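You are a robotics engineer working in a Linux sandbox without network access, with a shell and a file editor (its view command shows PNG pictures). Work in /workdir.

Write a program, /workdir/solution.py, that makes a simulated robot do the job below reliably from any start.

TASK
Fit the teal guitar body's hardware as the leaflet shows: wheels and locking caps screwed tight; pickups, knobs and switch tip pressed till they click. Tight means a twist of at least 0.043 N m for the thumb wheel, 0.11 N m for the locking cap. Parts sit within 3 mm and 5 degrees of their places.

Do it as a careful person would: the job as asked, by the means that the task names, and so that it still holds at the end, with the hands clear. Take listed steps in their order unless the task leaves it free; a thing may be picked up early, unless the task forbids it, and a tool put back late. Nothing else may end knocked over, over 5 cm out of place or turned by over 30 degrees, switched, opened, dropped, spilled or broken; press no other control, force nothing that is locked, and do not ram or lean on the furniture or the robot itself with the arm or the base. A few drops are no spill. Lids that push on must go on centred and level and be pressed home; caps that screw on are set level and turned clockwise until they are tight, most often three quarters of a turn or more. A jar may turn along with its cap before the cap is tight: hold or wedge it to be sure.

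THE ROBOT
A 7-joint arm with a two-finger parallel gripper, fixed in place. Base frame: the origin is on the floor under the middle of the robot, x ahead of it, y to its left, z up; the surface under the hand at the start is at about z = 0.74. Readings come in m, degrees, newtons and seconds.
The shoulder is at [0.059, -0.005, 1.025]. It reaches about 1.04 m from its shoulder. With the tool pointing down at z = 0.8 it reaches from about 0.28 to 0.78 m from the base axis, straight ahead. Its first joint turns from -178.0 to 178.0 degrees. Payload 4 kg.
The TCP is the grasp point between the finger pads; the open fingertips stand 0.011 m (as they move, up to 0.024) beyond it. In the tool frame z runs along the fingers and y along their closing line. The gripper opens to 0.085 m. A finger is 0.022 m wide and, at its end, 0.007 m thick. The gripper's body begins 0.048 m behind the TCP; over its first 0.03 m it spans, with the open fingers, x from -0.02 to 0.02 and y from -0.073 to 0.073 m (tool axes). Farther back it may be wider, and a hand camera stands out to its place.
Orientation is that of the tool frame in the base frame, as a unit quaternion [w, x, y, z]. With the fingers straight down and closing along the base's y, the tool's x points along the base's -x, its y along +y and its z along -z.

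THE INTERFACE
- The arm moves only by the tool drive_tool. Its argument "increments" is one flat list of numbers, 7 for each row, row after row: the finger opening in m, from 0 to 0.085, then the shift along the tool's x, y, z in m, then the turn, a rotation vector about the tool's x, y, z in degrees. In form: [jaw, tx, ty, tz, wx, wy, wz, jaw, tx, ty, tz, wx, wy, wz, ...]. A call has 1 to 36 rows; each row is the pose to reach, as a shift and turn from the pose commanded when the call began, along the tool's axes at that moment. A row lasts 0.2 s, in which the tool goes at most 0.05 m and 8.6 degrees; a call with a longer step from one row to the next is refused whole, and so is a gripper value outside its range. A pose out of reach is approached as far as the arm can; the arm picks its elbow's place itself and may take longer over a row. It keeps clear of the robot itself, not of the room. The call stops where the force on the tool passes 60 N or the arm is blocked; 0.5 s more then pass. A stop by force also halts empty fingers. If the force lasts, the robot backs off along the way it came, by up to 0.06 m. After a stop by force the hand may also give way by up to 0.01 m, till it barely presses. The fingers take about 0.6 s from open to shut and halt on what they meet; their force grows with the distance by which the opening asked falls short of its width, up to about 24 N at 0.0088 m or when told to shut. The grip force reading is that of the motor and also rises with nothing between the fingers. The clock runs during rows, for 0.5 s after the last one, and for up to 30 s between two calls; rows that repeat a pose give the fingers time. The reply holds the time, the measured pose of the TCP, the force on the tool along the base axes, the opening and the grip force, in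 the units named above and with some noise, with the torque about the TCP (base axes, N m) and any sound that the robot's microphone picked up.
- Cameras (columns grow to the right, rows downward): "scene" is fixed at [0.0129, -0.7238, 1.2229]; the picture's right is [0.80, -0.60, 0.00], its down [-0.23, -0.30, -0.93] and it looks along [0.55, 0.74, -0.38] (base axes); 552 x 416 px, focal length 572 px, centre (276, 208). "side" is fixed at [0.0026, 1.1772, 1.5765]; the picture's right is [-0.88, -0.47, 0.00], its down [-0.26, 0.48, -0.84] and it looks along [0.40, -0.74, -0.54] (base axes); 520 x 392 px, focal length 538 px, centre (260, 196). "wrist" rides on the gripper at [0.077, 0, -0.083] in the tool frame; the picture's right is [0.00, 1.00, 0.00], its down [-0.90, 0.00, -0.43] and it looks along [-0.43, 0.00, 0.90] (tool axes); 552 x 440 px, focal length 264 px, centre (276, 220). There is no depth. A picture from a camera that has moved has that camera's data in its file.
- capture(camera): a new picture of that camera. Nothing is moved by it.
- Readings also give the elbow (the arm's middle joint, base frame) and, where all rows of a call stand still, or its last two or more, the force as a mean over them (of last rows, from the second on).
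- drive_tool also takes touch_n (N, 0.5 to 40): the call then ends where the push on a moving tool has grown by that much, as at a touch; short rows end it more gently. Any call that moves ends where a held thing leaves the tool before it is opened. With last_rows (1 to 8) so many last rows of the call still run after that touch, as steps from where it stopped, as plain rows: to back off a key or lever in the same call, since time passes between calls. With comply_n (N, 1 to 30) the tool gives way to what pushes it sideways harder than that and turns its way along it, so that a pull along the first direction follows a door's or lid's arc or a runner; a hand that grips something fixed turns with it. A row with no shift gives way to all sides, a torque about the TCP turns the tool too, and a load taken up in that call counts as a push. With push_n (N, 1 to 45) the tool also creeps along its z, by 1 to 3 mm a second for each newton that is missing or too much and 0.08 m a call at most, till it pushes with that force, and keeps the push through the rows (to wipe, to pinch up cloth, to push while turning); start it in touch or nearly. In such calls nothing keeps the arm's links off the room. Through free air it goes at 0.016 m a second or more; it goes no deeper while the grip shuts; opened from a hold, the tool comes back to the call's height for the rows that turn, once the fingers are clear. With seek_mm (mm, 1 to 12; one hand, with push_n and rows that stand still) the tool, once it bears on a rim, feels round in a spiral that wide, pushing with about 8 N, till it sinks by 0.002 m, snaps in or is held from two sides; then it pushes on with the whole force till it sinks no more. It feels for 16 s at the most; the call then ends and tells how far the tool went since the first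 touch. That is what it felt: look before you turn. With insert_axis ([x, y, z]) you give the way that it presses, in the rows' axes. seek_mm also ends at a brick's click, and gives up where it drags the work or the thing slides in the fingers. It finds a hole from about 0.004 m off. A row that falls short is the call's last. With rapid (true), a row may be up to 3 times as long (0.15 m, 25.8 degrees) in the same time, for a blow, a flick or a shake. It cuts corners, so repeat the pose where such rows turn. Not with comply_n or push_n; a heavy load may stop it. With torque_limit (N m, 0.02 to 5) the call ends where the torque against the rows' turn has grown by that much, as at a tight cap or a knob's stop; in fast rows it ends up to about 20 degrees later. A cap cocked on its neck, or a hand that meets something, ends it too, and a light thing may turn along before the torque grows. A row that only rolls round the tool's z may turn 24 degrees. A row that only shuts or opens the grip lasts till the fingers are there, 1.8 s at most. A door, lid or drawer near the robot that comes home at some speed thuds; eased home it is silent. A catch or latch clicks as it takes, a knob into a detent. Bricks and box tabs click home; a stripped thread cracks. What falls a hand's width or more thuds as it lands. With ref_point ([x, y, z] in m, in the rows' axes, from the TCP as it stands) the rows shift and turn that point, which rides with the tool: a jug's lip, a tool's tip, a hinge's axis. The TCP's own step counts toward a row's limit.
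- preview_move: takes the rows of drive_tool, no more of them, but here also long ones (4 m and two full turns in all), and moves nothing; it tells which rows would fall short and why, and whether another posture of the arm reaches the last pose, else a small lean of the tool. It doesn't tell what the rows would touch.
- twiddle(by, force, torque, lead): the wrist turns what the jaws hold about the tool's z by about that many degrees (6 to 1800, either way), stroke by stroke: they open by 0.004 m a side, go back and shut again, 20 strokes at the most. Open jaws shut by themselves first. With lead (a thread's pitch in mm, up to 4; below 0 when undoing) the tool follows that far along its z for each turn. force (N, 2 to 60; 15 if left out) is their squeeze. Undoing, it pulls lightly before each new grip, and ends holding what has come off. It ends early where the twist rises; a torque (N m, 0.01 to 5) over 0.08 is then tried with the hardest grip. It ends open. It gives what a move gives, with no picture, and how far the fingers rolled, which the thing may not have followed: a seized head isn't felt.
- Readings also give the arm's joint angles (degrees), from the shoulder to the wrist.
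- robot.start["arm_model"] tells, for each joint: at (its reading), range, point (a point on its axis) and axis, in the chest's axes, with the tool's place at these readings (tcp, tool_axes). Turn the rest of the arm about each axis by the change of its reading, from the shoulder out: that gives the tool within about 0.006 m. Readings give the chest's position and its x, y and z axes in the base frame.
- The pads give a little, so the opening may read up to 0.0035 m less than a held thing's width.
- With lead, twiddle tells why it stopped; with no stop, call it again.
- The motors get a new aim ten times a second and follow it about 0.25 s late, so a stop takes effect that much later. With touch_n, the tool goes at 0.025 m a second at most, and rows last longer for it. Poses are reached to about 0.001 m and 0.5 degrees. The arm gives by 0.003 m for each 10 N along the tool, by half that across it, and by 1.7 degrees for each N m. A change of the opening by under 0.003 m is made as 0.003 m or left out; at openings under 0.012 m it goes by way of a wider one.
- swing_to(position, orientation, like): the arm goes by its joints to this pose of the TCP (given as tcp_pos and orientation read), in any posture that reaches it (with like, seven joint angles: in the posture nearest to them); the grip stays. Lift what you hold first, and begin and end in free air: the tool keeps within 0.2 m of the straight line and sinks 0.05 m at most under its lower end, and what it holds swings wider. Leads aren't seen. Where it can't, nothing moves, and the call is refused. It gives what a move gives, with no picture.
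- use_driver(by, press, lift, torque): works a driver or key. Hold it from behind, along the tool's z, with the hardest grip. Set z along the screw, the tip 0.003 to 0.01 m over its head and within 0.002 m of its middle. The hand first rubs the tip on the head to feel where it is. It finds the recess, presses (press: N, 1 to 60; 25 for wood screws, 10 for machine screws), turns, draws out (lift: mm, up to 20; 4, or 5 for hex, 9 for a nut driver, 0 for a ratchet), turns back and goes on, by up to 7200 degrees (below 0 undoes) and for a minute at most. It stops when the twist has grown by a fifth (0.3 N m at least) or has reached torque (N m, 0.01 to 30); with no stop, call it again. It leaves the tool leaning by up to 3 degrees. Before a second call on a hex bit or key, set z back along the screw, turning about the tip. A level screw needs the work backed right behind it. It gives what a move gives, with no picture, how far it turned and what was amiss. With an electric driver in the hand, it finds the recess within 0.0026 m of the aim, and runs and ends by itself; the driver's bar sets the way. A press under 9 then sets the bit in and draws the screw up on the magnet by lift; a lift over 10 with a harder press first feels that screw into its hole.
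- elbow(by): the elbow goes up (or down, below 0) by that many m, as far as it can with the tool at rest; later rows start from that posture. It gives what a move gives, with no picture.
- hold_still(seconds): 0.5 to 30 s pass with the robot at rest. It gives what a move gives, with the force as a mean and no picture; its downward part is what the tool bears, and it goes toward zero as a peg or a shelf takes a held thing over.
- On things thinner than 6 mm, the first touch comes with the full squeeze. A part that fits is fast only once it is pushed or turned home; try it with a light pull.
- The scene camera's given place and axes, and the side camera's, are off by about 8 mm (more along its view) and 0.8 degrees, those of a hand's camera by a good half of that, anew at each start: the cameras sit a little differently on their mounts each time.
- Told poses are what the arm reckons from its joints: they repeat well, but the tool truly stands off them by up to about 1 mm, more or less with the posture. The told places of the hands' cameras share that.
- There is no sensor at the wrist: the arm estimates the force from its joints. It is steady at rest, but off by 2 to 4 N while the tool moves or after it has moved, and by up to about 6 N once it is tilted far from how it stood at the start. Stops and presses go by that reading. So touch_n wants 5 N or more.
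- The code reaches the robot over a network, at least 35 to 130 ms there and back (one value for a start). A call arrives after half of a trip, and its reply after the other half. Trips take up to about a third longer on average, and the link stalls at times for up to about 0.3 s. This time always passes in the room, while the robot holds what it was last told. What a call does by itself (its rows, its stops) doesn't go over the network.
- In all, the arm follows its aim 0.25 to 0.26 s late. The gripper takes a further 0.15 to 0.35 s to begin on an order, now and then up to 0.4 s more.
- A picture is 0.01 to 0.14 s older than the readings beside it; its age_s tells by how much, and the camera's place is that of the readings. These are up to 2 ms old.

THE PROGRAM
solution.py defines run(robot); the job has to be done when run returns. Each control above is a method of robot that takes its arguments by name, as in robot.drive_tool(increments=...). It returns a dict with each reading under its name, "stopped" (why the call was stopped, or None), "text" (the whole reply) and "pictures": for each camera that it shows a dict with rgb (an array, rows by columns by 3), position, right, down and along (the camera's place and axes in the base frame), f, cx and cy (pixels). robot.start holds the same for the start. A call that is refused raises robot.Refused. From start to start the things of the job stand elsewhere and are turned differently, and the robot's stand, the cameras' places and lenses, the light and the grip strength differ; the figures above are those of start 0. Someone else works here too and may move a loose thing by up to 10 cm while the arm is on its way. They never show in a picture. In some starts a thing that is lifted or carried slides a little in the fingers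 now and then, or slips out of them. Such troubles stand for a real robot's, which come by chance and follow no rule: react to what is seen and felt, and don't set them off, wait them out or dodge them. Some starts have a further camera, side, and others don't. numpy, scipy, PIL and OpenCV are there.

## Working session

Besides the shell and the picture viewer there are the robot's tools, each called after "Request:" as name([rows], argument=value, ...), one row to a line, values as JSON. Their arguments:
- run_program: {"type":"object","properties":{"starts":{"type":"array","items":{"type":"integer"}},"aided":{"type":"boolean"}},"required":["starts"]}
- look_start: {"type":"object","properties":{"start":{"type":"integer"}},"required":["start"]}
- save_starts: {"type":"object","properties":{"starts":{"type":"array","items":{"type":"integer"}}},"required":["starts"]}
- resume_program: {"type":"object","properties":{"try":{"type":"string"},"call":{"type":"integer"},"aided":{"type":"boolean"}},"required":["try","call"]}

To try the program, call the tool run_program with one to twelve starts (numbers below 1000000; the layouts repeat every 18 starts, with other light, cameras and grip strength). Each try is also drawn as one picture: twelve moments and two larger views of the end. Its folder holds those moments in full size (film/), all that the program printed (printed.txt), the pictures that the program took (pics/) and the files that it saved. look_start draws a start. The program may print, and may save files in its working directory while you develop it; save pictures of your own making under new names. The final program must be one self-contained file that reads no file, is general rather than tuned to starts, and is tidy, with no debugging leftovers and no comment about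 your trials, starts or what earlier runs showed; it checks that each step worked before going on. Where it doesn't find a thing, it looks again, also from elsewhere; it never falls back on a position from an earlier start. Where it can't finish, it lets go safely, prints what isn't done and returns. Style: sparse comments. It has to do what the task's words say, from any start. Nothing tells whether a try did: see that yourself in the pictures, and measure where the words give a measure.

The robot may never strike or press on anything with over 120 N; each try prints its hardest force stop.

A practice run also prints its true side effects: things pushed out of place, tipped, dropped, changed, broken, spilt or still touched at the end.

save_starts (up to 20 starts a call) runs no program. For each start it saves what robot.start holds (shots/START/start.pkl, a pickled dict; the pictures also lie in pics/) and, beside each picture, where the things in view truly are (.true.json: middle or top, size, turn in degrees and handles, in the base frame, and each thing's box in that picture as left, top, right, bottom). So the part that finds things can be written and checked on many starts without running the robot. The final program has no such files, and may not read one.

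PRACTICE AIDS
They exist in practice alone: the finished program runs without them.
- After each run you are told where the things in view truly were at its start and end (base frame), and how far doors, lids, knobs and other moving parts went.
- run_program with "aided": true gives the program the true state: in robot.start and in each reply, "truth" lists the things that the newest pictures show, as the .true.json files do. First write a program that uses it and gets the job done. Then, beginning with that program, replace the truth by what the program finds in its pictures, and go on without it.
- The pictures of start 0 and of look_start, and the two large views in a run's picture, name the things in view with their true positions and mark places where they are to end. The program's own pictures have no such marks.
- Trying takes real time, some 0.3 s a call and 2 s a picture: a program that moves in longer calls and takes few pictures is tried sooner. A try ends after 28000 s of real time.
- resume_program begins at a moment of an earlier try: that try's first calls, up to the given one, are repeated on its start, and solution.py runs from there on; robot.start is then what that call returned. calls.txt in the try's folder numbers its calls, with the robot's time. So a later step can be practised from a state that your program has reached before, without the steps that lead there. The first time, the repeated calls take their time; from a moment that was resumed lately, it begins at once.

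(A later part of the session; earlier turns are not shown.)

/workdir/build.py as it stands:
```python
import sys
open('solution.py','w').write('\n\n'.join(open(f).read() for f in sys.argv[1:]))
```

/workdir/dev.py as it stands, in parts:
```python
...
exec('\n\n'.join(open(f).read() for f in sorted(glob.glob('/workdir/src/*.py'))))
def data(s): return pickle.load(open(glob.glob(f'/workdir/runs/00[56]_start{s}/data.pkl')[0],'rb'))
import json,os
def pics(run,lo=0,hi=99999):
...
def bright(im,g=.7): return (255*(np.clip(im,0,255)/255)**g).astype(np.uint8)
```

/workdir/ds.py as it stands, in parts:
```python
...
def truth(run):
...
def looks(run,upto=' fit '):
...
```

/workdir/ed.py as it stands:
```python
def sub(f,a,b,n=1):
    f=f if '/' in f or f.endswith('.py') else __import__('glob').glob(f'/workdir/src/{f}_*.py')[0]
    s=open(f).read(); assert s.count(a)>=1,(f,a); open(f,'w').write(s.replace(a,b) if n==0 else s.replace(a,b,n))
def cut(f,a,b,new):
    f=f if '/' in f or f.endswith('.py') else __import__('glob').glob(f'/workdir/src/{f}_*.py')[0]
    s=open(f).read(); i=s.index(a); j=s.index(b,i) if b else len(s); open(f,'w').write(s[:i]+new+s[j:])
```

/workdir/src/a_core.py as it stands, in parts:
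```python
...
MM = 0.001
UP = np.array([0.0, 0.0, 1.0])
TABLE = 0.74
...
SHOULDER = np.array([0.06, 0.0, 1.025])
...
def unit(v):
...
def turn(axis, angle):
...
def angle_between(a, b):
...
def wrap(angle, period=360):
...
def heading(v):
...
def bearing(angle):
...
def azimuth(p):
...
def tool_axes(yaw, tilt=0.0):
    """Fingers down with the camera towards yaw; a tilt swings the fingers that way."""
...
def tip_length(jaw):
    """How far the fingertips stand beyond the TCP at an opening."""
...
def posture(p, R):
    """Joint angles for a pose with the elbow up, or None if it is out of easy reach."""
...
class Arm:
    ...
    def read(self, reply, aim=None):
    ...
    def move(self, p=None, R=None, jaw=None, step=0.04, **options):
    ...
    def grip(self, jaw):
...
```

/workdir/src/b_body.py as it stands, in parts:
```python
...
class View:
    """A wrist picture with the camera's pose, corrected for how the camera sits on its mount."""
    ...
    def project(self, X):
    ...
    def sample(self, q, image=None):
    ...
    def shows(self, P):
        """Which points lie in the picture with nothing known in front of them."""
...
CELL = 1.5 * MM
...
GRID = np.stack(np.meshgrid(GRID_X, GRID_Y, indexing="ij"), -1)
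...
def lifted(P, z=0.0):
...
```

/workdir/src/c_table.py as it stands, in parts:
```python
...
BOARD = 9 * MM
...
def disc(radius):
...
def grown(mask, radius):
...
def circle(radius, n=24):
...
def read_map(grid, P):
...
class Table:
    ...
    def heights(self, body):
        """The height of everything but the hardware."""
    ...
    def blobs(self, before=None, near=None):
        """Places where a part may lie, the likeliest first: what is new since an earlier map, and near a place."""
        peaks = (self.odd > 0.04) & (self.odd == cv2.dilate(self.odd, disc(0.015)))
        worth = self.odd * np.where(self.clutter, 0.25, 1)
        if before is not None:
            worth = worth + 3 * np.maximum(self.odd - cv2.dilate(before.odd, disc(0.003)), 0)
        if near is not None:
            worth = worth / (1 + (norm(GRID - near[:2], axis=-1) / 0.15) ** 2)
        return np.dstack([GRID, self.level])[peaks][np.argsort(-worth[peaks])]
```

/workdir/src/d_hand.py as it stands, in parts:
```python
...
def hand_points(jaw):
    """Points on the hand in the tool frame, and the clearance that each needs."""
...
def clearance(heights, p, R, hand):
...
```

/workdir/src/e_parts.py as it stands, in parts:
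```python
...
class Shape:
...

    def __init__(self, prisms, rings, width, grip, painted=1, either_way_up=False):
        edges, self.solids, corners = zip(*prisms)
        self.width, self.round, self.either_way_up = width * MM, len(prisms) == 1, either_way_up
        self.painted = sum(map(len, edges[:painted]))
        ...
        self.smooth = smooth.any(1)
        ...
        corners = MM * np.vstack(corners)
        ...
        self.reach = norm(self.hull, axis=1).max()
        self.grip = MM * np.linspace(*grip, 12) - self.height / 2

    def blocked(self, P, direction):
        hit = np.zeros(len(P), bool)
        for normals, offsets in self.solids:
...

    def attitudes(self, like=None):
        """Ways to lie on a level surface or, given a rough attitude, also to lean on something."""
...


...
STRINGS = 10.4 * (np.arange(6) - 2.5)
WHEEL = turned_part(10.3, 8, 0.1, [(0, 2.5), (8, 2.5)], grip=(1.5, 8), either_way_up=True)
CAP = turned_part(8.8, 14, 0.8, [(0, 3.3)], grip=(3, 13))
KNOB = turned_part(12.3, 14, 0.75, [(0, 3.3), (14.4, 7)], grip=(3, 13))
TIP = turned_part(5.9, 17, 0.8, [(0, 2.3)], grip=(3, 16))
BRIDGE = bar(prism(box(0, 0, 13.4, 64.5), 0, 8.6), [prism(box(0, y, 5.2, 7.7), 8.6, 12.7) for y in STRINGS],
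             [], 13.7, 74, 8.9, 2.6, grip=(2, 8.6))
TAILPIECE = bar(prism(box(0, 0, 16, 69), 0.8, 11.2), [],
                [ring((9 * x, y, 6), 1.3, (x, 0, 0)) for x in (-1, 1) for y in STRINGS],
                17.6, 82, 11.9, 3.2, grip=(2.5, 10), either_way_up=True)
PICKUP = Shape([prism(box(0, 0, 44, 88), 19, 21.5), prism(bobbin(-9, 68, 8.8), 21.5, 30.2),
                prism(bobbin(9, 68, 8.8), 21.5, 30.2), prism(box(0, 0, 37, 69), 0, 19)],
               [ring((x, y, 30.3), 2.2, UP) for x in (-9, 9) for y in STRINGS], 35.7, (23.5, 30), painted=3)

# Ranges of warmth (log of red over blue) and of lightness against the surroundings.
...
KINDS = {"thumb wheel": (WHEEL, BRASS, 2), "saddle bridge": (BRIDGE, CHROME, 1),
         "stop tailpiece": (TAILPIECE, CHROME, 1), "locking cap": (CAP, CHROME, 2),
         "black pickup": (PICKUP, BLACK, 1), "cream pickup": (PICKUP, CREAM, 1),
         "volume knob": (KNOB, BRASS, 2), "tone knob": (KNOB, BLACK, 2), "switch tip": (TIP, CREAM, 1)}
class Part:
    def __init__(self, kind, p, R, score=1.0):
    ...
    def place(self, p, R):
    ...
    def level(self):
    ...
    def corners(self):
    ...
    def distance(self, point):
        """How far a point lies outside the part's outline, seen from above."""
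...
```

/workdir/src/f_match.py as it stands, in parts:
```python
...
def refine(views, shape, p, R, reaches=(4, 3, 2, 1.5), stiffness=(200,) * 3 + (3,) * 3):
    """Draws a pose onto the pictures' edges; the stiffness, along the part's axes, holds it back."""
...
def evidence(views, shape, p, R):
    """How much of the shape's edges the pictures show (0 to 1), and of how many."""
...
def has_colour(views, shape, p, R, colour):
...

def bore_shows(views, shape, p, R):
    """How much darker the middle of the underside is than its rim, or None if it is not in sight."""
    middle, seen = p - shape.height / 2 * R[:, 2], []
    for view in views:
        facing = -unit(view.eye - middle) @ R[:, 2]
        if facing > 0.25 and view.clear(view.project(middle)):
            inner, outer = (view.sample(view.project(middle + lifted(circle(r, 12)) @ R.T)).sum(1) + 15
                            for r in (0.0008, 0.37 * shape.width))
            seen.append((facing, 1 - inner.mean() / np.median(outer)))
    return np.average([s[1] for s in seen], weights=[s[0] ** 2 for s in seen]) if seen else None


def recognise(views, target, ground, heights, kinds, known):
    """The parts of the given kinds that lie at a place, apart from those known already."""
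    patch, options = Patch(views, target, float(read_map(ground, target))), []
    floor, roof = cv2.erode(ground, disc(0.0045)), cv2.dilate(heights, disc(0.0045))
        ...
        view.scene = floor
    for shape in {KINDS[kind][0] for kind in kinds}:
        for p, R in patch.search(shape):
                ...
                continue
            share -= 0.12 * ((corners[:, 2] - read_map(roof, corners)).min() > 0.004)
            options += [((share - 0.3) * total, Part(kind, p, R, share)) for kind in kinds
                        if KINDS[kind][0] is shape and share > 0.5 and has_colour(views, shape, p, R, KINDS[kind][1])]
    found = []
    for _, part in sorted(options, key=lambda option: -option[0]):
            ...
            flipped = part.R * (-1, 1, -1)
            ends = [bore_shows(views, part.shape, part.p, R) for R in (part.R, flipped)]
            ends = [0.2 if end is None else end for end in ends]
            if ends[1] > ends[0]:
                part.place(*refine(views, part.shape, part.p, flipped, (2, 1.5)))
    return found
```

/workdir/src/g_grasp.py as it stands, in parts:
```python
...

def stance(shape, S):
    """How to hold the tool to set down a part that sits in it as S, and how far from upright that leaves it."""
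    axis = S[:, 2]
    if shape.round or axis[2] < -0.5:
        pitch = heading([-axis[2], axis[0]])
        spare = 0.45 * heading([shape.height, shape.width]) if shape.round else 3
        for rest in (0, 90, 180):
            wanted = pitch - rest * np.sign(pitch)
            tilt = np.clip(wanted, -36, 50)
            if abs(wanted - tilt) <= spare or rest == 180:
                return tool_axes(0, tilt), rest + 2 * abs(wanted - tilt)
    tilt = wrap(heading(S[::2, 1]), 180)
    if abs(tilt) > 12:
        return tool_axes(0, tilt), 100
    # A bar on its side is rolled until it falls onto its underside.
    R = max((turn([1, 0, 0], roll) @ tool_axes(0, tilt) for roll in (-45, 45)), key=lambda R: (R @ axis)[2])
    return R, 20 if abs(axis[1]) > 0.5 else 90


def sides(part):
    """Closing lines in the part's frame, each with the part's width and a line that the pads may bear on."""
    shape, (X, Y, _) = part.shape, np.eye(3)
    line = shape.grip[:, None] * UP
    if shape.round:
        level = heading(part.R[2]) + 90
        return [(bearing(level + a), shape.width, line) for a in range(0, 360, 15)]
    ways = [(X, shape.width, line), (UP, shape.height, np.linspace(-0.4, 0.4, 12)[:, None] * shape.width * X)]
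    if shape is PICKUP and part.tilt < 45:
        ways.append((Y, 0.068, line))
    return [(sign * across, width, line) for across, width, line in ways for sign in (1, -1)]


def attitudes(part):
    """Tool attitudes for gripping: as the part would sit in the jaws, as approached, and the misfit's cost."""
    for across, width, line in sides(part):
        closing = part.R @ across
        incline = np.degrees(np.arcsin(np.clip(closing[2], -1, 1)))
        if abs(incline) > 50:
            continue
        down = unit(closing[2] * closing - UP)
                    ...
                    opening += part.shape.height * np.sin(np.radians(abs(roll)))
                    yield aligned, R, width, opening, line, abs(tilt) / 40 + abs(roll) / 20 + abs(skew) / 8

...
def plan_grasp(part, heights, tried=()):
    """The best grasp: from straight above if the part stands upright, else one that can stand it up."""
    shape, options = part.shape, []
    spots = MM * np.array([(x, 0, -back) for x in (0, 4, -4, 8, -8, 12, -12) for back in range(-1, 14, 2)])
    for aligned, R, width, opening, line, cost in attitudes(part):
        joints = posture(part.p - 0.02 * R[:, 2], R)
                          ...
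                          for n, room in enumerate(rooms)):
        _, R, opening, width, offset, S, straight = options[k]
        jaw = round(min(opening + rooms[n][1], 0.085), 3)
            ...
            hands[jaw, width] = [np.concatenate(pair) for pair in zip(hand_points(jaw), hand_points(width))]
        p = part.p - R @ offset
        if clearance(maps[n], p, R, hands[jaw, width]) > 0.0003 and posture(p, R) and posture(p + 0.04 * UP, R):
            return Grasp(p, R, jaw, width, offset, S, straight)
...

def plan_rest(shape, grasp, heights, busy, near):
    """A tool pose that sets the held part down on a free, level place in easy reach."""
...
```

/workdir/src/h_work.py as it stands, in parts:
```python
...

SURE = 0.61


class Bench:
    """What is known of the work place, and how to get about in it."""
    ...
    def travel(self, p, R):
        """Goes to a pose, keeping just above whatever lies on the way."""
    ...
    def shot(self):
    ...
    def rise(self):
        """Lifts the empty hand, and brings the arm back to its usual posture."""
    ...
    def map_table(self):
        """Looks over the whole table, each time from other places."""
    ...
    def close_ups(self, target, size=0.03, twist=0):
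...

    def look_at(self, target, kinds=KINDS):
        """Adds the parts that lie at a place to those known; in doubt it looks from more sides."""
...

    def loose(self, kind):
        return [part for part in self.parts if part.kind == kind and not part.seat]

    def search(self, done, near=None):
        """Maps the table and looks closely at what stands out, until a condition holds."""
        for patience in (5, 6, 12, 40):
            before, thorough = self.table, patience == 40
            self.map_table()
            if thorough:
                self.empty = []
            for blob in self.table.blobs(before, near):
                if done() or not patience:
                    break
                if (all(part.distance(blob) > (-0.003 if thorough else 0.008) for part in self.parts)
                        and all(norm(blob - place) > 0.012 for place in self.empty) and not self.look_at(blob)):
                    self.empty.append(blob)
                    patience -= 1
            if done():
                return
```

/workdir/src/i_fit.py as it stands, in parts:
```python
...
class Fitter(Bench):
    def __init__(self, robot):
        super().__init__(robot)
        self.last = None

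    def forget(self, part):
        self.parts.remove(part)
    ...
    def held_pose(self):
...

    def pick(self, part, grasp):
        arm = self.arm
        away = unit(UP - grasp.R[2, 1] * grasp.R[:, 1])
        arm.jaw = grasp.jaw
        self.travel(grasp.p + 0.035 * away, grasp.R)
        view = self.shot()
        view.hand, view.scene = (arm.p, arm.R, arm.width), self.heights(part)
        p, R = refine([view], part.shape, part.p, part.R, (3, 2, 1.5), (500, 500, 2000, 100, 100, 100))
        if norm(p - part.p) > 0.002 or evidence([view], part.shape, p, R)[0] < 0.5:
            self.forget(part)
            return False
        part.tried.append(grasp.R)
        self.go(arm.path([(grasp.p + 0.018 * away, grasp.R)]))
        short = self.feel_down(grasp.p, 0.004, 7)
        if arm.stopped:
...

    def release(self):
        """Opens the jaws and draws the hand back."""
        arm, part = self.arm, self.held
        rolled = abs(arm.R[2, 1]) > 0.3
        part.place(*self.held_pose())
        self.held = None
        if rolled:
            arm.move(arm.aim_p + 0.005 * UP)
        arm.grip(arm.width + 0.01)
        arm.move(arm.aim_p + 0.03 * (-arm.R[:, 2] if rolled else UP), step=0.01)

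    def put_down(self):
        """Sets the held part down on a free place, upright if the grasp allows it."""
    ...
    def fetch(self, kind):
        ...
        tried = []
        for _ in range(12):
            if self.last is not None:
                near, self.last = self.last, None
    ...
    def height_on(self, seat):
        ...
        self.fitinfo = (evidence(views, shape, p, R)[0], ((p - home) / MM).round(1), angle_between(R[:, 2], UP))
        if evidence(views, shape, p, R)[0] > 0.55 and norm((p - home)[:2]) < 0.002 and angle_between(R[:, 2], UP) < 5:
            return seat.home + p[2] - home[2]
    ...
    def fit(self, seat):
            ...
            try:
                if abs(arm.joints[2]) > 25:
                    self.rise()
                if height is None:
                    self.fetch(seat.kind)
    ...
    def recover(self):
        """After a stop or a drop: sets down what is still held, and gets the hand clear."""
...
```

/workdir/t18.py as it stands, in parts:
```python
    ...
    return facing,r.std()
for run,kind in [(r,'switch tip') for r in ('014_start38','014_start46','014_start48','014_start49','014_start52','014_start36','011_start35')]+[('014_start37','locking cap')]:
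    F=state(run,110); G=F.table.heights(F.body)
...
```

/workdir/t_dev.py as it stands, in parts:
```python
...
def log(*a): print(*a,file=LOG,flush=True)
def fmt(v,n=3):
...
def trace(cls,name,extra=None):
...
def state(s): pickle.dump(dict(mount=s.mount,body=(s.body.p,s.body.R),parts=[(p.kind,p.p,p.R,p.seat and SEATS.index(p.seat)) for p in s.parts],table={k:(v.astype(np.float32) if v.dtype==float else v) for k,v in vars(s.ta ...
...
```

```bash
cd /workdir && cp -r src src_bak1 && python3 - <<'E'
from ed import *
# --- thresholds by shape
sub('e','''def __init__(self, prisms, rings, width, grip, painted=1, either_way_up=False):
        edges, self.solids, corners = zip(*prisms)
''','''def __init__(self, prisms, rings, width, grip, painted=1, either_way_up=False, sure=0.57, flats=None):
        edges, self.solids, corners = zip(*prisms)
        self.sure = sure
''')
sub('e','''        self.grip = MM * np.linspace(*grip, 12) - self.height / 2
''','''        self.grip = MM * np.linspace(*grip, 12) - self.height / 2
        # Where jaws can close from the underside to the top: the thickness there, and places along the part.
        self.flats = (MM * flats[0], MM * np.array(flats[1])) if flats else (self.height, np.zeros(1))
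''')
sub('e','''[], 13.7, 74, 8.9, 2.6, grip=(2, 8.6))''','''[], 13.7, 74, 8.9, 2.6, grip=(2, 8.6), flats=(8.9, (43, -43)))''')
sub('e','''grip=(2.5, 10), either_way_up=True)
PICKUP''','''grip=(2.5, 10), either_way_up=True, flats=(12, (0, 20, -20, 40, -40)))
PICKUP''')
sub('e','''for y in STRINGS], 35.7, (23.5, 30), painted=3)''','''for y in STRINGS], 35.7, (23.5, 30),
               painted=3, sure=0.52)''')
cut('f','def bore_shows','def recognise','''def bore_shows(views, shape, p, R):
    """How uneven the underside's middle looks, as a bore does; middling if it is not in sight."""
    middle, seen = p - shape.height / 2 * R[:, 2], [(0.25, 0.1)]
    spots = np.vstack([circle(r * shape.width, 12) for r in (0.06, 0.13, 0.2, 0.26)])
    plane = lifted(spots, 1.0)
    for view in views:
        facing = -unit(view.eye - middle) @ R[:, 2]
        if facing > 0.25 and view.shows(middle[None] - 0.002 * R[:, 2])[0]:
            tone = np.log(view.sample(view.project(middle + lifted(spots) @ R.T)).sum(1) + 30)
            seen.append((facing, np.std(tone - plane @ np.linalg.lstsq(plane, tone, rcond=None)[0])))
    facing, uneven = np.array(seen).T
    return np.average(uneven, weights=facing ** 6)


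''')
sub('f','''            share -= 0.12 * ((corners[:, 2] - read_map(roof, corners)).min() > 0.004)
            options += [((share - 0.3) * total, Part(kind, p, R, share)) for kind in kinds
                        if KINDS[kind][0] is shape and share > 0.5 and has_colour(views, shape, p, R, KINDS[kind][1])]
''','''            share *= min(total / (22 * len(views)), 1)
            share -= 0.12 * ((corners[:, 2] - read_map(roof, corners)).min() > 0.004)
            if share > shape.sure - 0.08:
                options += [((share - 0.3) * total, Part(kind, p, R, share)) for kind, (form, colour, _) in KINDS.items()
                            if form is shape and has_colour(views, shape, p, R, colour)]
''')
sub('f','def recognise(views, target, ground, heights, kinds, known):\n    """The parts of the given kinds that lie at a place','def recognise(views, target, ground, heights, known):\n    """The parts that lie at a place')
sub('f','for shape in {KINDS[kind][0] for kind in kinds}:','for shape in (WHEEL, CAP, KNOB, TIP, BRIDGE, TAILPIECE, PICKUP):')
sub('f','''            ends = [bore_shows(views, part.shape, part.p, R) for R in (part.R, flipped)]
            ends = [0.2 if end is None else end for end in ends]
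            if ends[1] > ends[0]:
''','''            if bore_shows(views, part.shape, part.p, flipped) > bore_shows(views, part.shape, part.p, part.R):
''')
sub('h','SURE = 0.61\n\n\n','')
cut('h','    def look_at(','    def loose','''    def look_at(self, target, lenience=0.0):
        """Adds the parts that lie at a place to those known; in doubt it looks from more sides."""
        views, found = [], []
        for twist in (0, 45):
            views += self.close_ups(target, twist=twist)
            if len(views) > 1:
                found = recognise(views, target, self.table.heights(self.body), self.heights(), self.parts)
            if len(views) > 2 and all(part.upright and part.score > part.shape.sure + 0.08 for part in found):
                break
            target = found[0].p if found else target
        found = [part for part in found if part.score > part.shape.sure - lenience * self.lacks(part.kind)]
        for part in found:
            if part.upright:
                part.level()
        self.parts += found
        return found

    def lacks(self, kind):
        return sum(part.kind == kind for part in self.parts) < KINDS[kind][2]

''')
cut('h','    def search(',None,'''    def search(self, done, near=None):
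        """Maps the table and looks closely at what stands out, until a condition holds."""
        for patience in (6, 8, 14, 40):
            before, thorough = self.table, patience == 40
            self.map_table()
            if thorough:
                self.empty = []
            for blob in self.table.blobs(before, near):
                if done() or not patience:
                    break
                if (all(part.distance(blob) > (-0.003 if thorough else 0.008) for part in self.parts)
                        and all(norm(blob - place) > 0.012 for place in self.empty)
                        and not self.look_at(blob, 0.05 * thorough)):
                    self.empty.append(blob)
                    patience -= 1
            if done():
                return
''')
sub('c','''        peaks = (self.odd > 0.04) & (self.odd == cv2.dilate(self.odd, disc(0.015)))
        worth = self.odd * np.where(self.clutter, 0.25, 1)
        if before is not None:
            worth = worth + 3 * np.maximum(self.odd - cv2.dilate(before.odd, disc(0.003)), 0)
''','''        peaks = (self.odd > 0.04) & (self.odd == cv2.dilate(self.odd, disc(0.015)))
        peaks &= norm(GRID - SHOULDER[:2], axis=-1) < 0.97
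        worth = self.odd * np.where(self.clutter, 0.25, 1)
        if before is not None:
            worth = worth + 3 * np.maximum(self.odd - cv2.dilate(before.odd, disc(0.003)) - 0.02, 0)
        worth = worth * np.where(grown(~self.top, 0.02), 0.2, 1)
''')
E
grep -n "self.top" src/*.py
```

```text
src/c_table.py:67:        self.top = grown(fill(np.zeros(light.shape, np.uint8), hull, 1), 0.004)
src/c_table.py:69:        self.clutter = (grown(on_body, 0.012) & grown(~on_body, 0.008) | grown(~self.top, 0.008)).astype(np.uint8)
src/c_table.py:77:        self.odd = self.oddness(views) * self.top
src/c_table.py:126:        self.top &= ~((np.abs(across) < 0.225 + 0.4 * depth) & (depth > -0.008))
src/c_table.py:156:        worth = worth * np.where(grown(~self.top, 0.02), 0.2, 1)
```

```bash
cd /workdir && python3 - <<'E'
from ed import *
cut('h','    def look_at(','    def lacks','''    def look_at(self, target, lenience=0.0):
        """Adds the parts that lie at a place to those known; in doubt it looks from more sides."""
        views, known = [], len(self.parts)
        for twist in (0, 45):
            views += self.close_ups(target, twist=twist)
            again, ground = len(views) < 3, self.table.heights(self.body)
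            for part in recognise(views, target, ground, self.heights(), self.parts) if len(views) > 1 else []:
                margin = part.score - part.shape.sure
                if not twist and (len(views) < 3 or margin < 0.08 or not part.upright):
                    target, again = target if again else part.p, True
                elif margin > -lenience * self.lacks(part.kind):
                    if part.upright:
                        part.level()
                    self.parts.append(part)
            if not again:
                break
        return self.parts[known:]

''')
cut('g','def stance','def attitudes','''def stance(shape, S):
    """How to hold the tool to set down a part that sits in it as S, and how far from upright that leaves it."""
    axis = S[:, 2]
    if shape.round and abs(axis[1]) > 0.5:
        return tool_axes(0), 110
    if shape.round or axis[2] < -0.5:
        pitch = heading([-axis[2], axis[0]])
        spare = 0.45 * heading([shape.height, shape.width]) if shape.round else 3
        for rest in (0, 90, 180):
            wanted = pitch - rest * np.sign(pitch)
            tilt = np.clip(wanted, -36, 50)
            if abs(wanted - tilt) <= spare or rest == 180:
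                return tool_axes(0, tilt), rest + 2 * abs(wanted - tilt)
    tilt = wrap(heading(S[::2, 1]), 180)
    if abs(tilt) > 12:
        return tool_axes(0, tilt), 100
    # A bar on its side is rolled on its edge until it leans towards its underside.
    R = max((turn([1, 0, 0], roll) @ tool_axes(0, tilt) for roll in (-47, 47)), key=lambda R: (R @ axis)[2])
    return R, 20 if abs(axis[1]) > 0.5 else 90


def sides(part):
    """Closing lines in the part's frame, each with the part's width and the lines that the pads may bear on."""
    shape, (X, Y, _) = part.shape, np.eye(3)
    line, span = shape.grip[:, None] * UP, np.linspace(-0.4, 0.4, 12)[:, None] * shape.width
    if shape.round:
        level = heading(part.R[2]) + 90
        ways = [(bearing(level + a), shape.width, [line]) for a in range(0, 180, 15)]
        ways.append((UP, shape.height, [span * bearing(level + 90)]))
    else:
        thickness, places = shape.flats
        ways = [(X, shape.width, [line + y * Y for y in (0, 0.02, -0.02)]),
                (UP, thickness, [span * X + y * Y + (thickness - shape.height) / 2 * UP for y in places])]
    if shape is PICKUP and part.tilt < 45:
        ways.append((Y, 0.068, [line]))
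    return [(sign * across, width, lines) for across, width, lines in ways for sign in (1, -1)]


''')
sub('g','for across, width, line in sides(part):','for across, width, lines in sides(part):')
sub('g','yield aligned, R, width, opening, line, abs(tilt)','yield aligned, R, width, opening, lines, abs(tilt)')
cut('g','    for aligned, R, width, opening, line, cost in attitudes(part):','    rooms = ','''    for aligned, R, width, opening, lines, cost in attitudes(part):
        joints = posture(part.p - 0.02 * R[:, 2], R)
        if joints is None:
            continue
        S, tip = aligned.T @ part.R, tip_length(width)
        cost += abs(joints[6]) / 200 + 3 * sum(np.trace(R.T @ T) > 2.8 for T in tried)
        if part.upright and S[2, 2] < -0.999 and R[2, 2] < -0.999 and opening == width == shape.width:
            options.append((cost, R, opening, width, (tip + shape.grip[0]) * UP, S, True))
        T, left = stance(shape, S)
        cost += 4 + left / 12 + 6 * (left > 60 and left > part.tilt - 30)
        corners = np.array([(-0.011, 0, tip), (0.011, 0, tip)])
        for line in lines:
            contact = spots[:, None] + (line - line.mean(0)) @ S.T
            inset = np.minimum(0.011 - np.abs(contact[..., 0]), -contact[..., 2])
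            held = np.clip(inset / 0.002, 0, 1).mean(1) * norm(line[-1] - line[0])
            offsets = spots + tip * UP - S @ line.mean(0)
            below = shape.grip[0] - ((corners - offsets[:, None]) @ S[:, 2]).min(1)
            below *= left < 60 and S[2, 2] < -0.3
            flaws = np.maximum(0.007 - held, 0) / 0.002 + np.maximum(below - 0.002, 0) / 0.003
            flaws += np.abs(spots[:, 0]) / 0.012 + abs(line[0, 1]) / 0.02 * (not shape.round)
            if abs(T[2, 1]) > 0.3:
                # The edge that it is rolled on has to reach the table before the lower finger does.
                flaws += np.maximum(tip + 0.0085 - offsets[:, 2] - (shape.hull @ S[2]).max(), 0) / 0.0005
            good = (held > 0.002) & (below < (0.008 if part.tilt > 60 else 0.001))
            options += [(cost + flaws[k], R, opening, width, offsets[k], S, False) for k in np.flatnonzero(good)]
''')
sub('g','for back in range(-1, 14, 2)])','for back in (-3, -2, -1, 1, 3, 5, 7, 9, 11, 13)])')
cut('g','def plan_rest',None,'''def can_stand_up(spot, top, heights):
    """Whether the hand can come in aslant, from its top, for a round part that lies at a spot."""
    hand, p = hand_points(0.035), spot + 0.03 * UP + 0.015 * top
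    return all(any(posture(p, R) and clearance(heights, p, R, hand) > 0
                   for R in (tool_axes(heading(-top) + swerve, 43), tool_axes(heading(top) + swerve, -36)))
               for swerve in (-20, 20))


def plan_rest(shape, grasp, heights, busy, near):
    """A tool pose that sets the held part down on a free, level place from which it is easily taken again."""
    ledge = cv2.morphologyEx(heights, cv2.MORPH_GRADIENT, np.ones((3, 3))) > MM
    room = cv2.distanceTransform((~(busy | ledge)).astype(np.uint8), cv2.DIST_L2, 3) * CELL
    spots = np.dstack([GRID, heights])[::6, ::6].reshape(-1, 3)
    radius = norm((spots - SHOULDER)[:, :2], axis=1)
    spots = spots[(radius > 0.36) & (radius < 0.66) & (read_map(room, spots) > 0.012)]
    cost = 4 * norm((spots - near)[:, :2], axis=1) + 60 * np.maximum(spots[:, 2] - TABLE - BOARD, 0)
    T, options = stance(shape, grasp.axes)[0], []
    S = T @ grasp.axes
    corners, lying = shape.hull @ S.T, shape.round and abs(S[2, 2]) < 0.7
    for yaw in range(-180, 180, 20):
        outline = np.vstack([corners, corners / 2])[:, :2] @ turn(UP, yaw)[:2, :2].T
        gap = read_map(room, spots[:, None, :2] + outline).min(1)
        swerve = np.abs(wrap(yaw - np.degrees(np.arctan2(spots[:, 1], spots[:, 0])))) / 200
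        options += [(c, yaw, k) for k, c in enumerate(cost + swerve - np.minimum(gap, 0.035) / 0.012)
                    if gap[k] > 0.006]
    wide, hand, upright = cv2.dilate(heights, disc(0.006)), hand_points(grasp.width + 0.014), hand_points(0.05)
    for _, yaw, k in sorted(options):
        R = turn(UP, yaw) @ T
        p = spots[k] - corners[:, 2].min() * UP - R @ grasp.offset
        if (posture(p, R) and posture(p + 0.06 * UP, R)
                and clearance(wide, p, R, hand) > min(clearance(0 * wide[:2, :2], p - spots[k], R, hand), 0) - MM
                and clearance(wide, spots[k] + 0.05 * UP, tool_axes(azimuth(p)), upright) > 0
                and (not lying or can_stand_up(spots[k], bearing(yaw + heading(S[:, 2])), wide))):
            return p, R
    return None
''')
cut('i','    def pick(','        part.tried.append','''    def pick(self, part, grasp):
        arm = self.arm
        away = unit(UP - grasp.R[2, 1] * grasp.R[:, 1])
        arm.jaw = grasp.jaw
        self.travel(grasp.p + 0.035 * away, grasp.R)
        view = self.shot()
        view.hand, view.scene = (arm.p, arm.R, arm.width), self.heights(part)
        p, R = refine([view], part.shape, part.p, part.R, (3, 2, 1.5), (500, 500, 2000, 100, 100, 100))
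        there = norm(p - part.p) < 0.002 and evidence([view], part.shape, p, R)[0] > part.shape.sure - 0.1
        if not there and norm(part.p - self.doubted) > 0.0015:
            self.doubted = part.p
            self.forget(part)
            return False
''')
sub('i','''        self.last = None

    def forget''','''        self.last, self.doubted = None, np.zeros(3)

    def forget''')
cut('i','    def release(','    def put_down','''    def release(self):
        """Opens the jaws and draws the hand back."""
        arm, part = self.arm, self.held
        rolled = abs(arm.R[2, 1]) > 0.3
        part.place(*self.held_pose())
        self.held = None
        if rolled:
            arm.move(arm.p + 0.0015 * UP)
        arm.grip(arm.width + (0.0045 if rolled else 0.01))
        arm.move(arm.aim_p + 0.03 * (-arm.R[:, 2] if rolled else UP), step=0.004 if rolled else 0.01)

''')
sub('i','''        for _ in range(12):
            if self.last''','''        for _ in range(16):
            if abs(self.arm.joints[2]) > 25:
                self.rise()
            if self.last''')
sub('i','''                if abs(arm.joints[2]) > 25:
                    self.rise()
                if height is None:''','''                if height is None:''')
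sub('i','evidence(views, shape, p, R)[0] > 0.55 and norm','evidence(views, shape, p, R)[0] > shape.sure - 0.06 and norm')
E
cat t10.py
```

```text
from t4 import *
cv2.setNumThreads(1)
import os
for s in map(int,sys.argv[1:]):
    d=D(s); body=Body(*d['body']); T=Table([View(q,d['mount']) for q in d['survey']],body); H=T.heights(body)
    f=f'parts{s}.pkl'
    if not os.path.exists(f):
        parts=[]
        for t,p0,pics in d['looks']:
            if t and len(pics)>1: parts+=[f for f in recognise([View(q,d['mount']) for q in pics],p0,H,H,list(KINDS),parts) if f.score>.61]
        pickle.dump([(p.kind,p.p,p.R) for p in parts],open(f,'wb'))
    parts=[Part(*a) for a in pickle.load(open(f,'rb'))]; o=[]; t0=time.time()
    for part in parts:
        h=H.copy()
        for q in parts:
            if q is not part: q.stamp(h)
        if part.upright: part.level()
        g=plan_grasp(part,h)
        if g is None: o.append(f'NONE {part.kind} {part.p.round(3)} {part.tilt:.0f}'); continue
        if g.straight: o.append(f's{(g.jaw-g.width)*1e3:.0f}'); continue
        busy=(T.odd>.04)|(T.clutter>0)|grown(~T.top,.04)
        r=plan_rest(part.shape,g,h,busy,part.p); st=stance(part.shape,g.axes)
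        o.append(f"\n  {part.kind} T{part.tilt:.0f} r{norm((part.p-SHOULDER)[:2]):.2f} tool{angle_between(g.R[:,2],-UP):.0f} j{g.jaw-g.width:.3f} off{(g.offset*1e3).round()} put{angle_between(st[0][:,2],-UP):.0f} left{st[1]:.0f} at {r and r[0].round(2)}")
    print(s,len(parts),' '.join(o),round(time.time()-t0,1),flush=True)
```

```bash
cd /workdir && export OMP_NUM_THREADS=1 OPENBLAS_NUM_THREADS=1 && python3 - <<'E'
from ed import *
sub('g','''            options.append((cost, R, opening, width, (tip + shape.grip[0]) * UP, S, True))''','''            offset = (tip + shape.grip[0]) * UP
            options.append((cost, part.p - R @ offset, R, opening, width, offset, S, True))''')
sub('g','''            options += [(cost + flaws[k], R, opening, width, offsets[k], S, False) for k in np.flatnonzero(good)]''','''            p = part.p + part.R @ line.mean(0) - (spots + tip * UP) @ R.T
            options += [(cost + flaws[k], p[k], R, opening, width, offsets[k], S, False) for k in np.flatnonzero(good)]''')
sub('g','_, R, opening, width, offset, S, straight = options[k]','_, p, R, opening, width, offset, S, straight = options[k]')
sub('g','''        p = part.p - R @ offset
        if clearance(maps''','''        if clearance(maps''')
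E
cat > t10.py <<'E'
from ds import *
for run in sys.argv[1:]:
    c=int(re.search(r'c(\d+) p\d+ fit ',open(f'runs/{run}/log.txt').read()).group(1)); F=state(run,c); T=F.table; o=[]; t0=time.time()
    for part in list(F.parts):
        if part.upright: part.level()
        for rnd in range(4):
            h=F.heights(part); t1=time.time(); g=plan_grasp(part,h); t1=time.time()-t1
            if g is None: o.append(f'NONE {part.kind} {part.p.round(3)} {part.tilt:.0f}'); break
            if g.straight: o.append(f's{(g.jaw-g.width)*1e3:.0f}'); break
            busy=(T.odd>.04)|(T.clutter>0)|grown(~T.top,.04); t2=time.time()
            r=plan_rest(part.shape,g,h,busy,part.p); st=stance(part.shape,g.axes)
            o.append(f"\n  {part.kind} T{part.tilt:.0f} r{norm((part.p-SHOULDER)[:2]):.2f} tool{angle_between(g.R[:,2],-UP):.0f} w{g.width*1e3:.0f} j{g.jaw-g.width:.3f} off{(g.offset*1e3).round(1)} put{angle_between(st[0][:,2],-UP):.0f} left{st[1]:.0f} at {r and r[0].round(2)} {t1:.1f}s {time.time()-t2:.1f}s")
            if r is None: break
            part.place(r[0]+r[1]@g.offset,r[1]@g.axes)
            if st[1]<60: part.level()
            part.p[2]=read_map(h,part.p)-(part.shape.hull@part.R[2]).min()
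    print(run,' '.join(o),round(time.time()-t0,1),flush=True)
E
(python3 t10.py 014_start36 014_start37 014_start38 014_start40 > o1.txt & python3 t10.py 014_start46 014_start48 014_start49 014_start52; wait; cat o1.txt)
```

```text
014_start46 s14 s14 
  thumb wheel T0 r0.72 tool20 w21 j0.014 off[-4.3  0.  23.7] put20 left0 at [0.67 0.21 0.78] 0.0s 0.1s s14 
  volume knob T88 r0.70 tool22 w25 j0.018 off[-1.  -0.  23.1] put50 left54 at [ 0.45 -0.49  0.77] 0.1s 0.1s s14 s14 s14 s14 
  switch tip T85 r0.65 tool50 w12 j0.014 off[-3.4 -0.  26.1] put35 left0 at [ 0.53 -0.39  0.78] 0.1s 0.1s s14 s14 s14 s14 s14 
  locking cap T0 r0.77 tool10 w18 j0.014 off[-0.2  0.  22.1] put10 left0 at [0.6  0.21 0.78] 0.0s 0.1s s14 1.3
014_start48 s14 s14 s14 
  black pickup T0 r0.88 tool36 w36 j0.014 off[-14.8   0.   29.1] put36 left0 at [0.59 0.37 0.8 ] 0.0s 0.0s s14 
  tone knob T31 r0.70 tool15 w25 j0.014 off[-4.5 -0.  21.8] put28 left0 at [0.5  0.47 0.77] 0.1s 0.0s s14 s14 s14 
  saddle bridge T19 r0.58 tool0 w14 j0.018 off[-0.1  0.  22.2] put8 left0 at [0.68 0.18 0.81] 0.0s 0.0s s14 s14 s14 
  switch tip T85 r0.63 tool0 w12 j0.014 off[ 1.  -0.  21.4] put5 left90 at [ 0.53 -0.43  0.77] 0.2s 0.0s 
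  switch tip T90 r0.64 tool0 w12 j0.014 off[ 1.   0.  21.3] put0 left90 at [ 0.53 -0.43  0.77] 0.2s 0.0s 
  switch tip T90 r0.64 tool0 w12 j0.014 off[ 1.  -0.  21.3] put0 left90 at [ 0.53 -0.43  0.77] 0.2s 0.0s 
  switch tip T90 r0.64 tool0 w12 j0.014 off[ 1.  -0.  21.3] put0 left90 at [ 0.53 -0.43  0.77] 0.2s 0.0s 1.8
014_start49 
  thumb wheel T0 r0.73 tool10 w21 j0.014 off[-8.1  0.  21.8] put10 left0 at [0.61 0.34 0.78] 0.0s 0.1s s14 s14 s14 s14 s14 
  saddle bridge T87 r0.58 tool10 w9 j0.014 off[42.4 -1.9 28.6] put48 left20 at [0.44 0.46 0.76] 0.1s 0.0s s14 s14 s14 s14 
  switch tip T89 r0.62 tool36 w12 j0.014 off[ 3.2  0.  25.9] put50 left6 at [ 0.5  -0.44  0.76] 0.1s 0.1s s14 
  cream pickup T0 r0.77 tool20 w36 j0.014 off[-12.    0.   30.6] put20 left0 at [ 0.5  -0.49  0.79] 0.0s 0.0s s14 
  stop tailpiece T90 r0.50 tool0 w12 j0.014 off[ 0.   0.  25.3] put47 left20 at [ 0.52 -0.28  0.78] 0.1s 0.0s s14 s14 1.4
014_start52 s14 s14 s14 
  volume knob T0 r0.75 tool10 w25 j0.014 off[-0.2  0.  21.9] put10 left0 at [ 0.57 -0.36  0.77] 0.0s 0.1s s14 s14 
  tone knob T31 r0.67 tool15 w25 j0.014 off[-4.5  0.  21.8] put27 left0 at [0.56 0.41 0.78] 0.1s 0.1s s14 s14 
  black pickup T0 r0.81 tool28 w68 j0.014 off[-13.5   0.   23.5] put28 left0 at [ 0.5  -0.43  0.78] 0.0s 0.0s s14 s14 
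  switch tip T86 r0.54 tool36 w12 j0.014 off[-0.8 -0.  25.9] put50 left0 at [ 0.56 -0.3   0.77] 0.1s 0.1s s14 s14 s14 s14 1.2
014_start36 s14 s14 s14 s14 s14 s14 s14 
  saddle bridge T0 r0.89 tool43 w14 j0.048 off[-7.3  0.  20.5] put43 left0 at [0.56 0.41 0.78] 0.0s 0.1s s14 
  tone knob T38 r0.68 tool18 w25 j0.014 off[-8.6 -0.  21.7] put34 left0 at [0.53 0.44 0.78] 0.1s 0.1s s14 s14 
  black pickup T10 r0.55 tool10 w68 j0.014 off[ 0.1 -0.  24.8] put1 left0 at [ 0.51 -0.46  0.78] 0.0s 0.0s s14 s14 s14 1.1
014_start37 s14 s14 s14 s14 s14 s14 s14 s14 
  black pickup T9 r0.65 tool9 w68 j0.014 off[-0.1 -0.  24.8] put1 left0 at [0.43 0.5  0.78] 0.0s 0.1s s14 s14 s14 s14 
  locking cap T87 r0.54 tool36 w18 j0.014 off[-0.8 -0.  21.8] put50 left2 at [ 0.41 -0.47  0.76] 0.1s 0.1s s14 1.0
014_start38 s14 
  tone knob T27 r0.72 tool13 w25 j0.014 off[-4.4 -0.  21.8] put24 left0 at [0.56 0.42 0.78] 0.1s 0.0s s14 
  thumb wheel T0 r0.76 tool10 w21 j0.014 off[-4.1  0.  21.8] put10 left0 at [0.54 0.4  0.78] 0.0s 0.0s s14 s6 s14 s14 s14 s8 
  switch tip T85 r0.63 tool0 w12 j0.014 off[ 1.  -0.  21.4] put5 left90 at [ 0.58 -0.38  0.77] 0.2s 0.0s 
  switch tip T90 r0.65 tool0 w12 j0.014 off[ 1.  -0.  21.3] put0 left90 at [ 0.58 -0.39  0.77] 0.2s 0.0s 
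  switch tip T90 r0.65 tool0 w12 j0.014 off[ 1.  -0.  21.3] put0 left90 at [ 0.58 -0.39  0.77] 0.2s 0.0s 
  switch tip T90 r0.65 tool0 w12 j0.014 off[ 1.  -0.  21.3] put0 left90 at [ 0.58 -0.39  0.77] 0.2s 0.0s s14 s14 
  black pickup T0 r0.89 tool43 w68 j0.014 off[-15.9   0.   21.7] put43 left0 at [ 0.67 -0.16  0.79] 0.0s 0.0s s14 
  locking cap T0 r0.68 tool20 w18 j0.012 off[-8.3  0.  22.1] put20 left0 at [ 0.56 -0.43  0.77] 0.1s 0.0s s14 2.1
014_start40 s14 s14 s14 s14 s14 s14 s14 s14 s14 s14 s14 
  black pickup T15 r0.41 tool14 w36 j0.014 off[ 0.4  0.  31.3] put2 left0 at [0.48 0.48 0.79] 0.0s 0.0s s14 
  locking cap T0 r0.72 tool10 w18 j0.014 off[-0.2  0.  22.1] put10 left0 at [ 0.61 -0.31  0.78] 0.0s 0.1s s14 0.9
```

```bash
cd /workdir && export OMP_NUM_THREADS=1 OPENBLAS_NUM_THREADS=1 && cat > t19.py <<'E'
from ds import *
run='014_start48'
c=int(re.search(r'c(\d+) p\d+ fit ',open(f'runs/{run}/log.txt').read()).group(1)); F=state(run,c); T=F.table
part=[p for p in F.parts if p.kind=='switch tip'][0]
h=F.heights(part); g=plan_grasp(part,h); busy=(T.odd>.04)|(T.clutter>0)|grown(~T.top,.04)
r=plan_rest(part.shape,g,h,busy,part.p); part.place(r[0]+r[1]@g.offset,r[1]@g.axes); print(part.p,part.R[:,2],azimuth(part.p),read_map(h,part.p))
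for aligned,R,width,opening,lines,cost in attitudes(part):
    S=aligned.T@part.R; T_,left=stance(part.shape,S)
    if left<60 and abs(R[2,1])<.05: print(R[:,2].round(2),round(heading(R[:,0])),round(left),np.round(posture(part.p-.02*R[:,2],R) or 0),round(cost,1))
E
python3 t19.py
```

```text
[ 0.528      -0.431       0.74587466] [-7.66044443e-01  6.42787610e-01  1.24449333e-16] -42.643216822812676 0.74
[ 0.36 -0.3  -0.88] 140 24 0 0.7
[ 0.45 -0.38 -0.81] 140 8 0 0.9
[ 0.52 -0.44 -0.73] -40 22 0 1.1
[ 0.59 -0.49 -0.64] -40 8 0 1.2
[ 0.36 -0.3  -0.88] 140 24 0 1.4
[ 0.45 -0.38 -0.81] 140 8 0 1.6
[ 0.52 -0.44 -0.73] -40 22 0 1.8
[ 0.59 -0.49 -0.64] -40 8 0 2.0
[ 0.52 -0.44 -0.73] -40 22 0 1.8
[ 0.59 -0.49 -0.64] -40 8 0 2.0
[ 0.36 -0.3  -0.88] 140 24 0 1.5
[ 0.45 -0.38 -0.81] 140 8 0 1.7
```

```bash
cd /workdir && export OMP_NUM_THREADS=1 OPENBLAS_NUM_THREADS=1 && python3 - <<'E'
from ed import *
sub('g','for swerve in (-20, 20))','for swerve in (0, -20, 20))')
E
python3 t10.py 014_start38 014_start48; sed -n 336,341p runs/014_start49/calls.txt | cut -c1-200; grep -n "def run" -A12 t_dev.py | head -20; ls runs/013_start11; grep -n -i "resum\|DEV" runs/013_start11/solution.py | tail
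```

```text
014_start38 s14 
  tone knob T27 r0.72 tool13 w25 j0.014 off[-4.4 -0.  21.8] put24 left0 at [0.56 0.42 0.78] 0.1s 0.0s s14 
  thumb wheel T0 r0.76 tool10 w21 j0.014 off[-4.1  0.  21.8] put10 left0 at [0.54 0.4  0.78] 0.0s 0.0s s14 s6 s14 s14 s14 s8 
  switch tip T85 r0.63 tool0 w12 j0.014 off[ 1.  -0.  21.4] put5 left90 at [ 0.59 -0.39  0.77] 0.2s 0.1s 
  switch tip T90 r0.66 tool36 w12 j0.014 off[ 3.2  0.  23.9] put50 left8 at [ 0.58 -0.4   0.76] 0.1s 0.1s s14 s14 s14 
  black pickup T0 r0.89 tool43 w68 j0.014 off[-15.9   0.   21.7] put43 left0 at [ 0.67 -0.16  0.79] 0.0s 0.0s s14 
  locking cap T0 r0.68 tool20 w18 j0.012 off[-8.3  0.  22.1] put20 left0 at [ 0.56 -0.43  0.77] 0.1s 0.0s s14 1.7
014_start48 s14 s14 s14 
  black pickup T0 r0.88 tool36 w36 j0.014 off[-14.8   0.   29.1] put36 left0 at [0.59 0.37 0.8 ] 0.0s 0.0s s14 
  tone knob T31 r0.70 tool15 w25 j0.014 off[-4.5 -0.  21.8] put28 left0 at [0.5  0.47 0.77] 0.1s 0.0s s14 s14 s14 
  saddle bridge T19 r0.58 tool0 w14 j0.018 off[-0.1  0.  22.2] put8 left0 at [0.68 0.18 0.81] 0.0s 0.0s s14 s14 s14 
  switch tip T85 r0.63 tool0 w12 j0.014 off[ 1.  -0.  21.4] put5 left90 at [ 0.53 -0.43  0.77] 0.2s 0.1s 
  switch tip T90 r0.64 tool36 w12 j0.014 off[ 3.2  0.  23.9] put50 left8 at [ 0.51 -0.43  0.76] 0.1s 0.0s s14 1.4
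336 679.7 s drive_tool
337 680.5 s drive_tool
338 680.5 s capture
339 684.8 s drive_tool
340 685.6 s drive_tool
341 685.6 s capture
63:def run(robot):
64-    spy=Spy(robot); t=_time.time()
65-    try: _run(spy)
66-    except Exception: log(traceback.format_exc()); print(traceback.format_exc()[-400:])
67-    log('END',spy.n,spy.pics,spy.t,round(_time.time()-t))
calls.txt
film
film.png
pics
printed.txt
solution.py
```

```bash
cd /workdir && export OMP_NUM_THREADS=1 OPENBLAS_NUM_THREADS=1 && cat > t20.py <<'E'
from ds import *
for s in range(18):
    print(s,[(t['name'],t['tilt']) for t in truth(f'start{s}') if t['tilt']>3 and t['name'] in('thumb wheel','stop tailpiece','saddle bridge','locking cap')],end='; ')
ims=[]
for run in ('014_start49','011_start35','014_start40'):
    F=state(run,110); G=F.table.heights(F.body)
    c,lo,hi,tg,l=[x for x in looks(run) if 'tailpiece' in x[4]][0]
    vs=[View(q,F.mount) for q in pics(run,lo,hi)]
    t=[p for p in recognise(vs,tg,G,G,[]) if p.kind=='stop tailpiece'][0]
    # rectified faces
    for face,(u,w,o) in {'+x':((0,1,0),(0,0,-1),(8.9,0,0)),'-x':((0,1,0),(0,0,-1),(-8.9,0,0)),'+z':((0,1,0),(1,0,0),(0,0,6)),'-z':((0,1,0),(1,0,0),(0,0,-6))}.items():
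        o=np.array(o); v=max(vs,key=lambda v:unit(v.eye-t.p)@t.R@unit(o)); f=unit(v.eye-t.p)@t.R@unit(o)
        if f<.2: continue
        a,b=np.meshgrid(np.arange(-54,54,.1),np.arange(-11,11,.1)); P=(a[...,None]*u+b[...,None]*np.array(w)+o)*MM@t.R.T+t.p
        im=np.ascontiguousarray(bright(v.sample(v.project(P)),.7)); im[110,::9]=(255,0,0); im[[50,170],::9]=(0,255,0); cv2.putText(im,f'{run[-2:]} {face} {f:.2f}',(3,14),0,.5,(255,255,0),1); ims.append(im[20:-20] if 'x' in face else im)
cv2.imwrite('v/a.png',cv2.resize(np.vstack(ims)[...,::-1],None,fx=.7,fy=.7,interpolation=cv2.INTER_AREA))
E
python3 t20.py
```

```text
0 []; 1 [('locking cap', 88)]; 2 []; 3 []; 4 []; 5 []; 6 []; 7 []; 8 []; 9 []; 10 []; 11 []; 12 [('saddle bridge', 24)]; 13 [('saddle bridge', 90), ('stop tailpiece', 90)]; 14 []; 15 []; 16 []; 17 []; 
```

View /workdir/v/a.png

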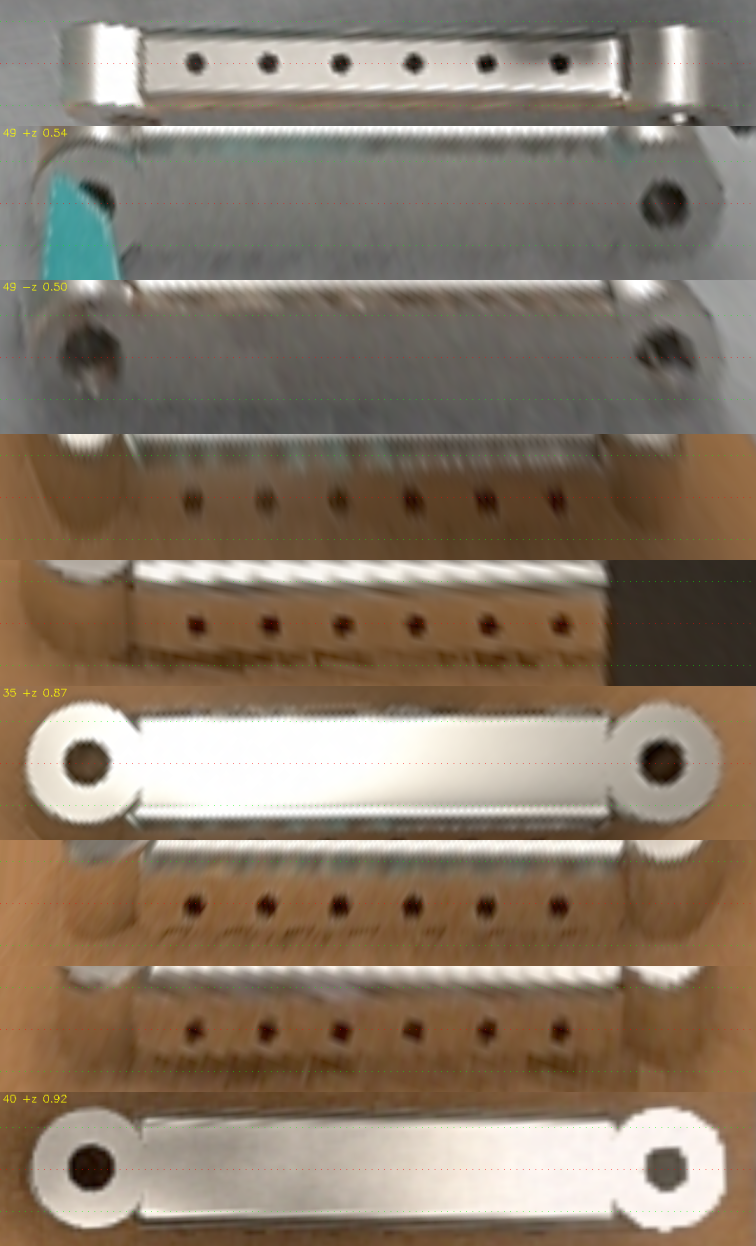

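```bash
cd /workdir && export OMP_NUM_THREADS=1 OPENBLAS_NUM_THREADS=1 && cat > t_exp.py <<'E'
def experiment(robot):
    F=Fitter(robot); F.search(lambda: all(F.loose(k) for k in ('saddle bridge','stop tailpiece','thumb wheel')))
    def keep(part,label):
        vs=F.close_ups(part.p)+F.close_ups(part.p,twist=45)
        tr=min(robot.truth,key=lambda t:norm(part.p-t['centre']))
        log('KEEP',label,fmt(part),tr['name'],tr['tilt'],tr['centre'])
        DATA.append((part.kind,part.p,part.R,tr,robot.pics-len(vs),robot.pics)); pickle.dump(DATA,open('keep.pkl','wb')); state(F)
    DATA=[]
    for kind,rounds in (('saddle bridge',3),('stop tailpiece',5),('thumb wheel',5)):
        part=min(F.loose(kind),key=lambda p:norm(p.p[:2])); flipped=False
        for k in range(rounds):
            try:
                if abs(F.arm.joints[2])>25: F.rise()
                keep(part,k)
                if part.upright:
                    if kind=='saddle bridge' or flipped: break
                    flipped=True; part.R=part.R*(-1,1,-1)
                g=plan_grasp(part,F.heights(part))
                if not F.pick(part,g): want=part.R[:,2]
                else: F.put_down(); want=part.R[:,2]
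            except Trouble: F.recover(); want=part.R[:,2]
            got=[p for p in F.look_at(F.last) if p.kind==kind]
            if not got:
                n=len(F.loose(kind)); F.search(lambda:len(F.loose(kind))>n,F.last); got=F.loose(kind)[-1:]
            part=got[0]
            if kind!='saddle bridge' and part.R[:,2]@want<0: part.R=part.R*(-1,1,-1)
_run=experiment
E
python3 build.py src/*.py t_dev.py t_exp.py && python3 -c "import solution"; rm -f log.txt
```

```text
(no output)
```

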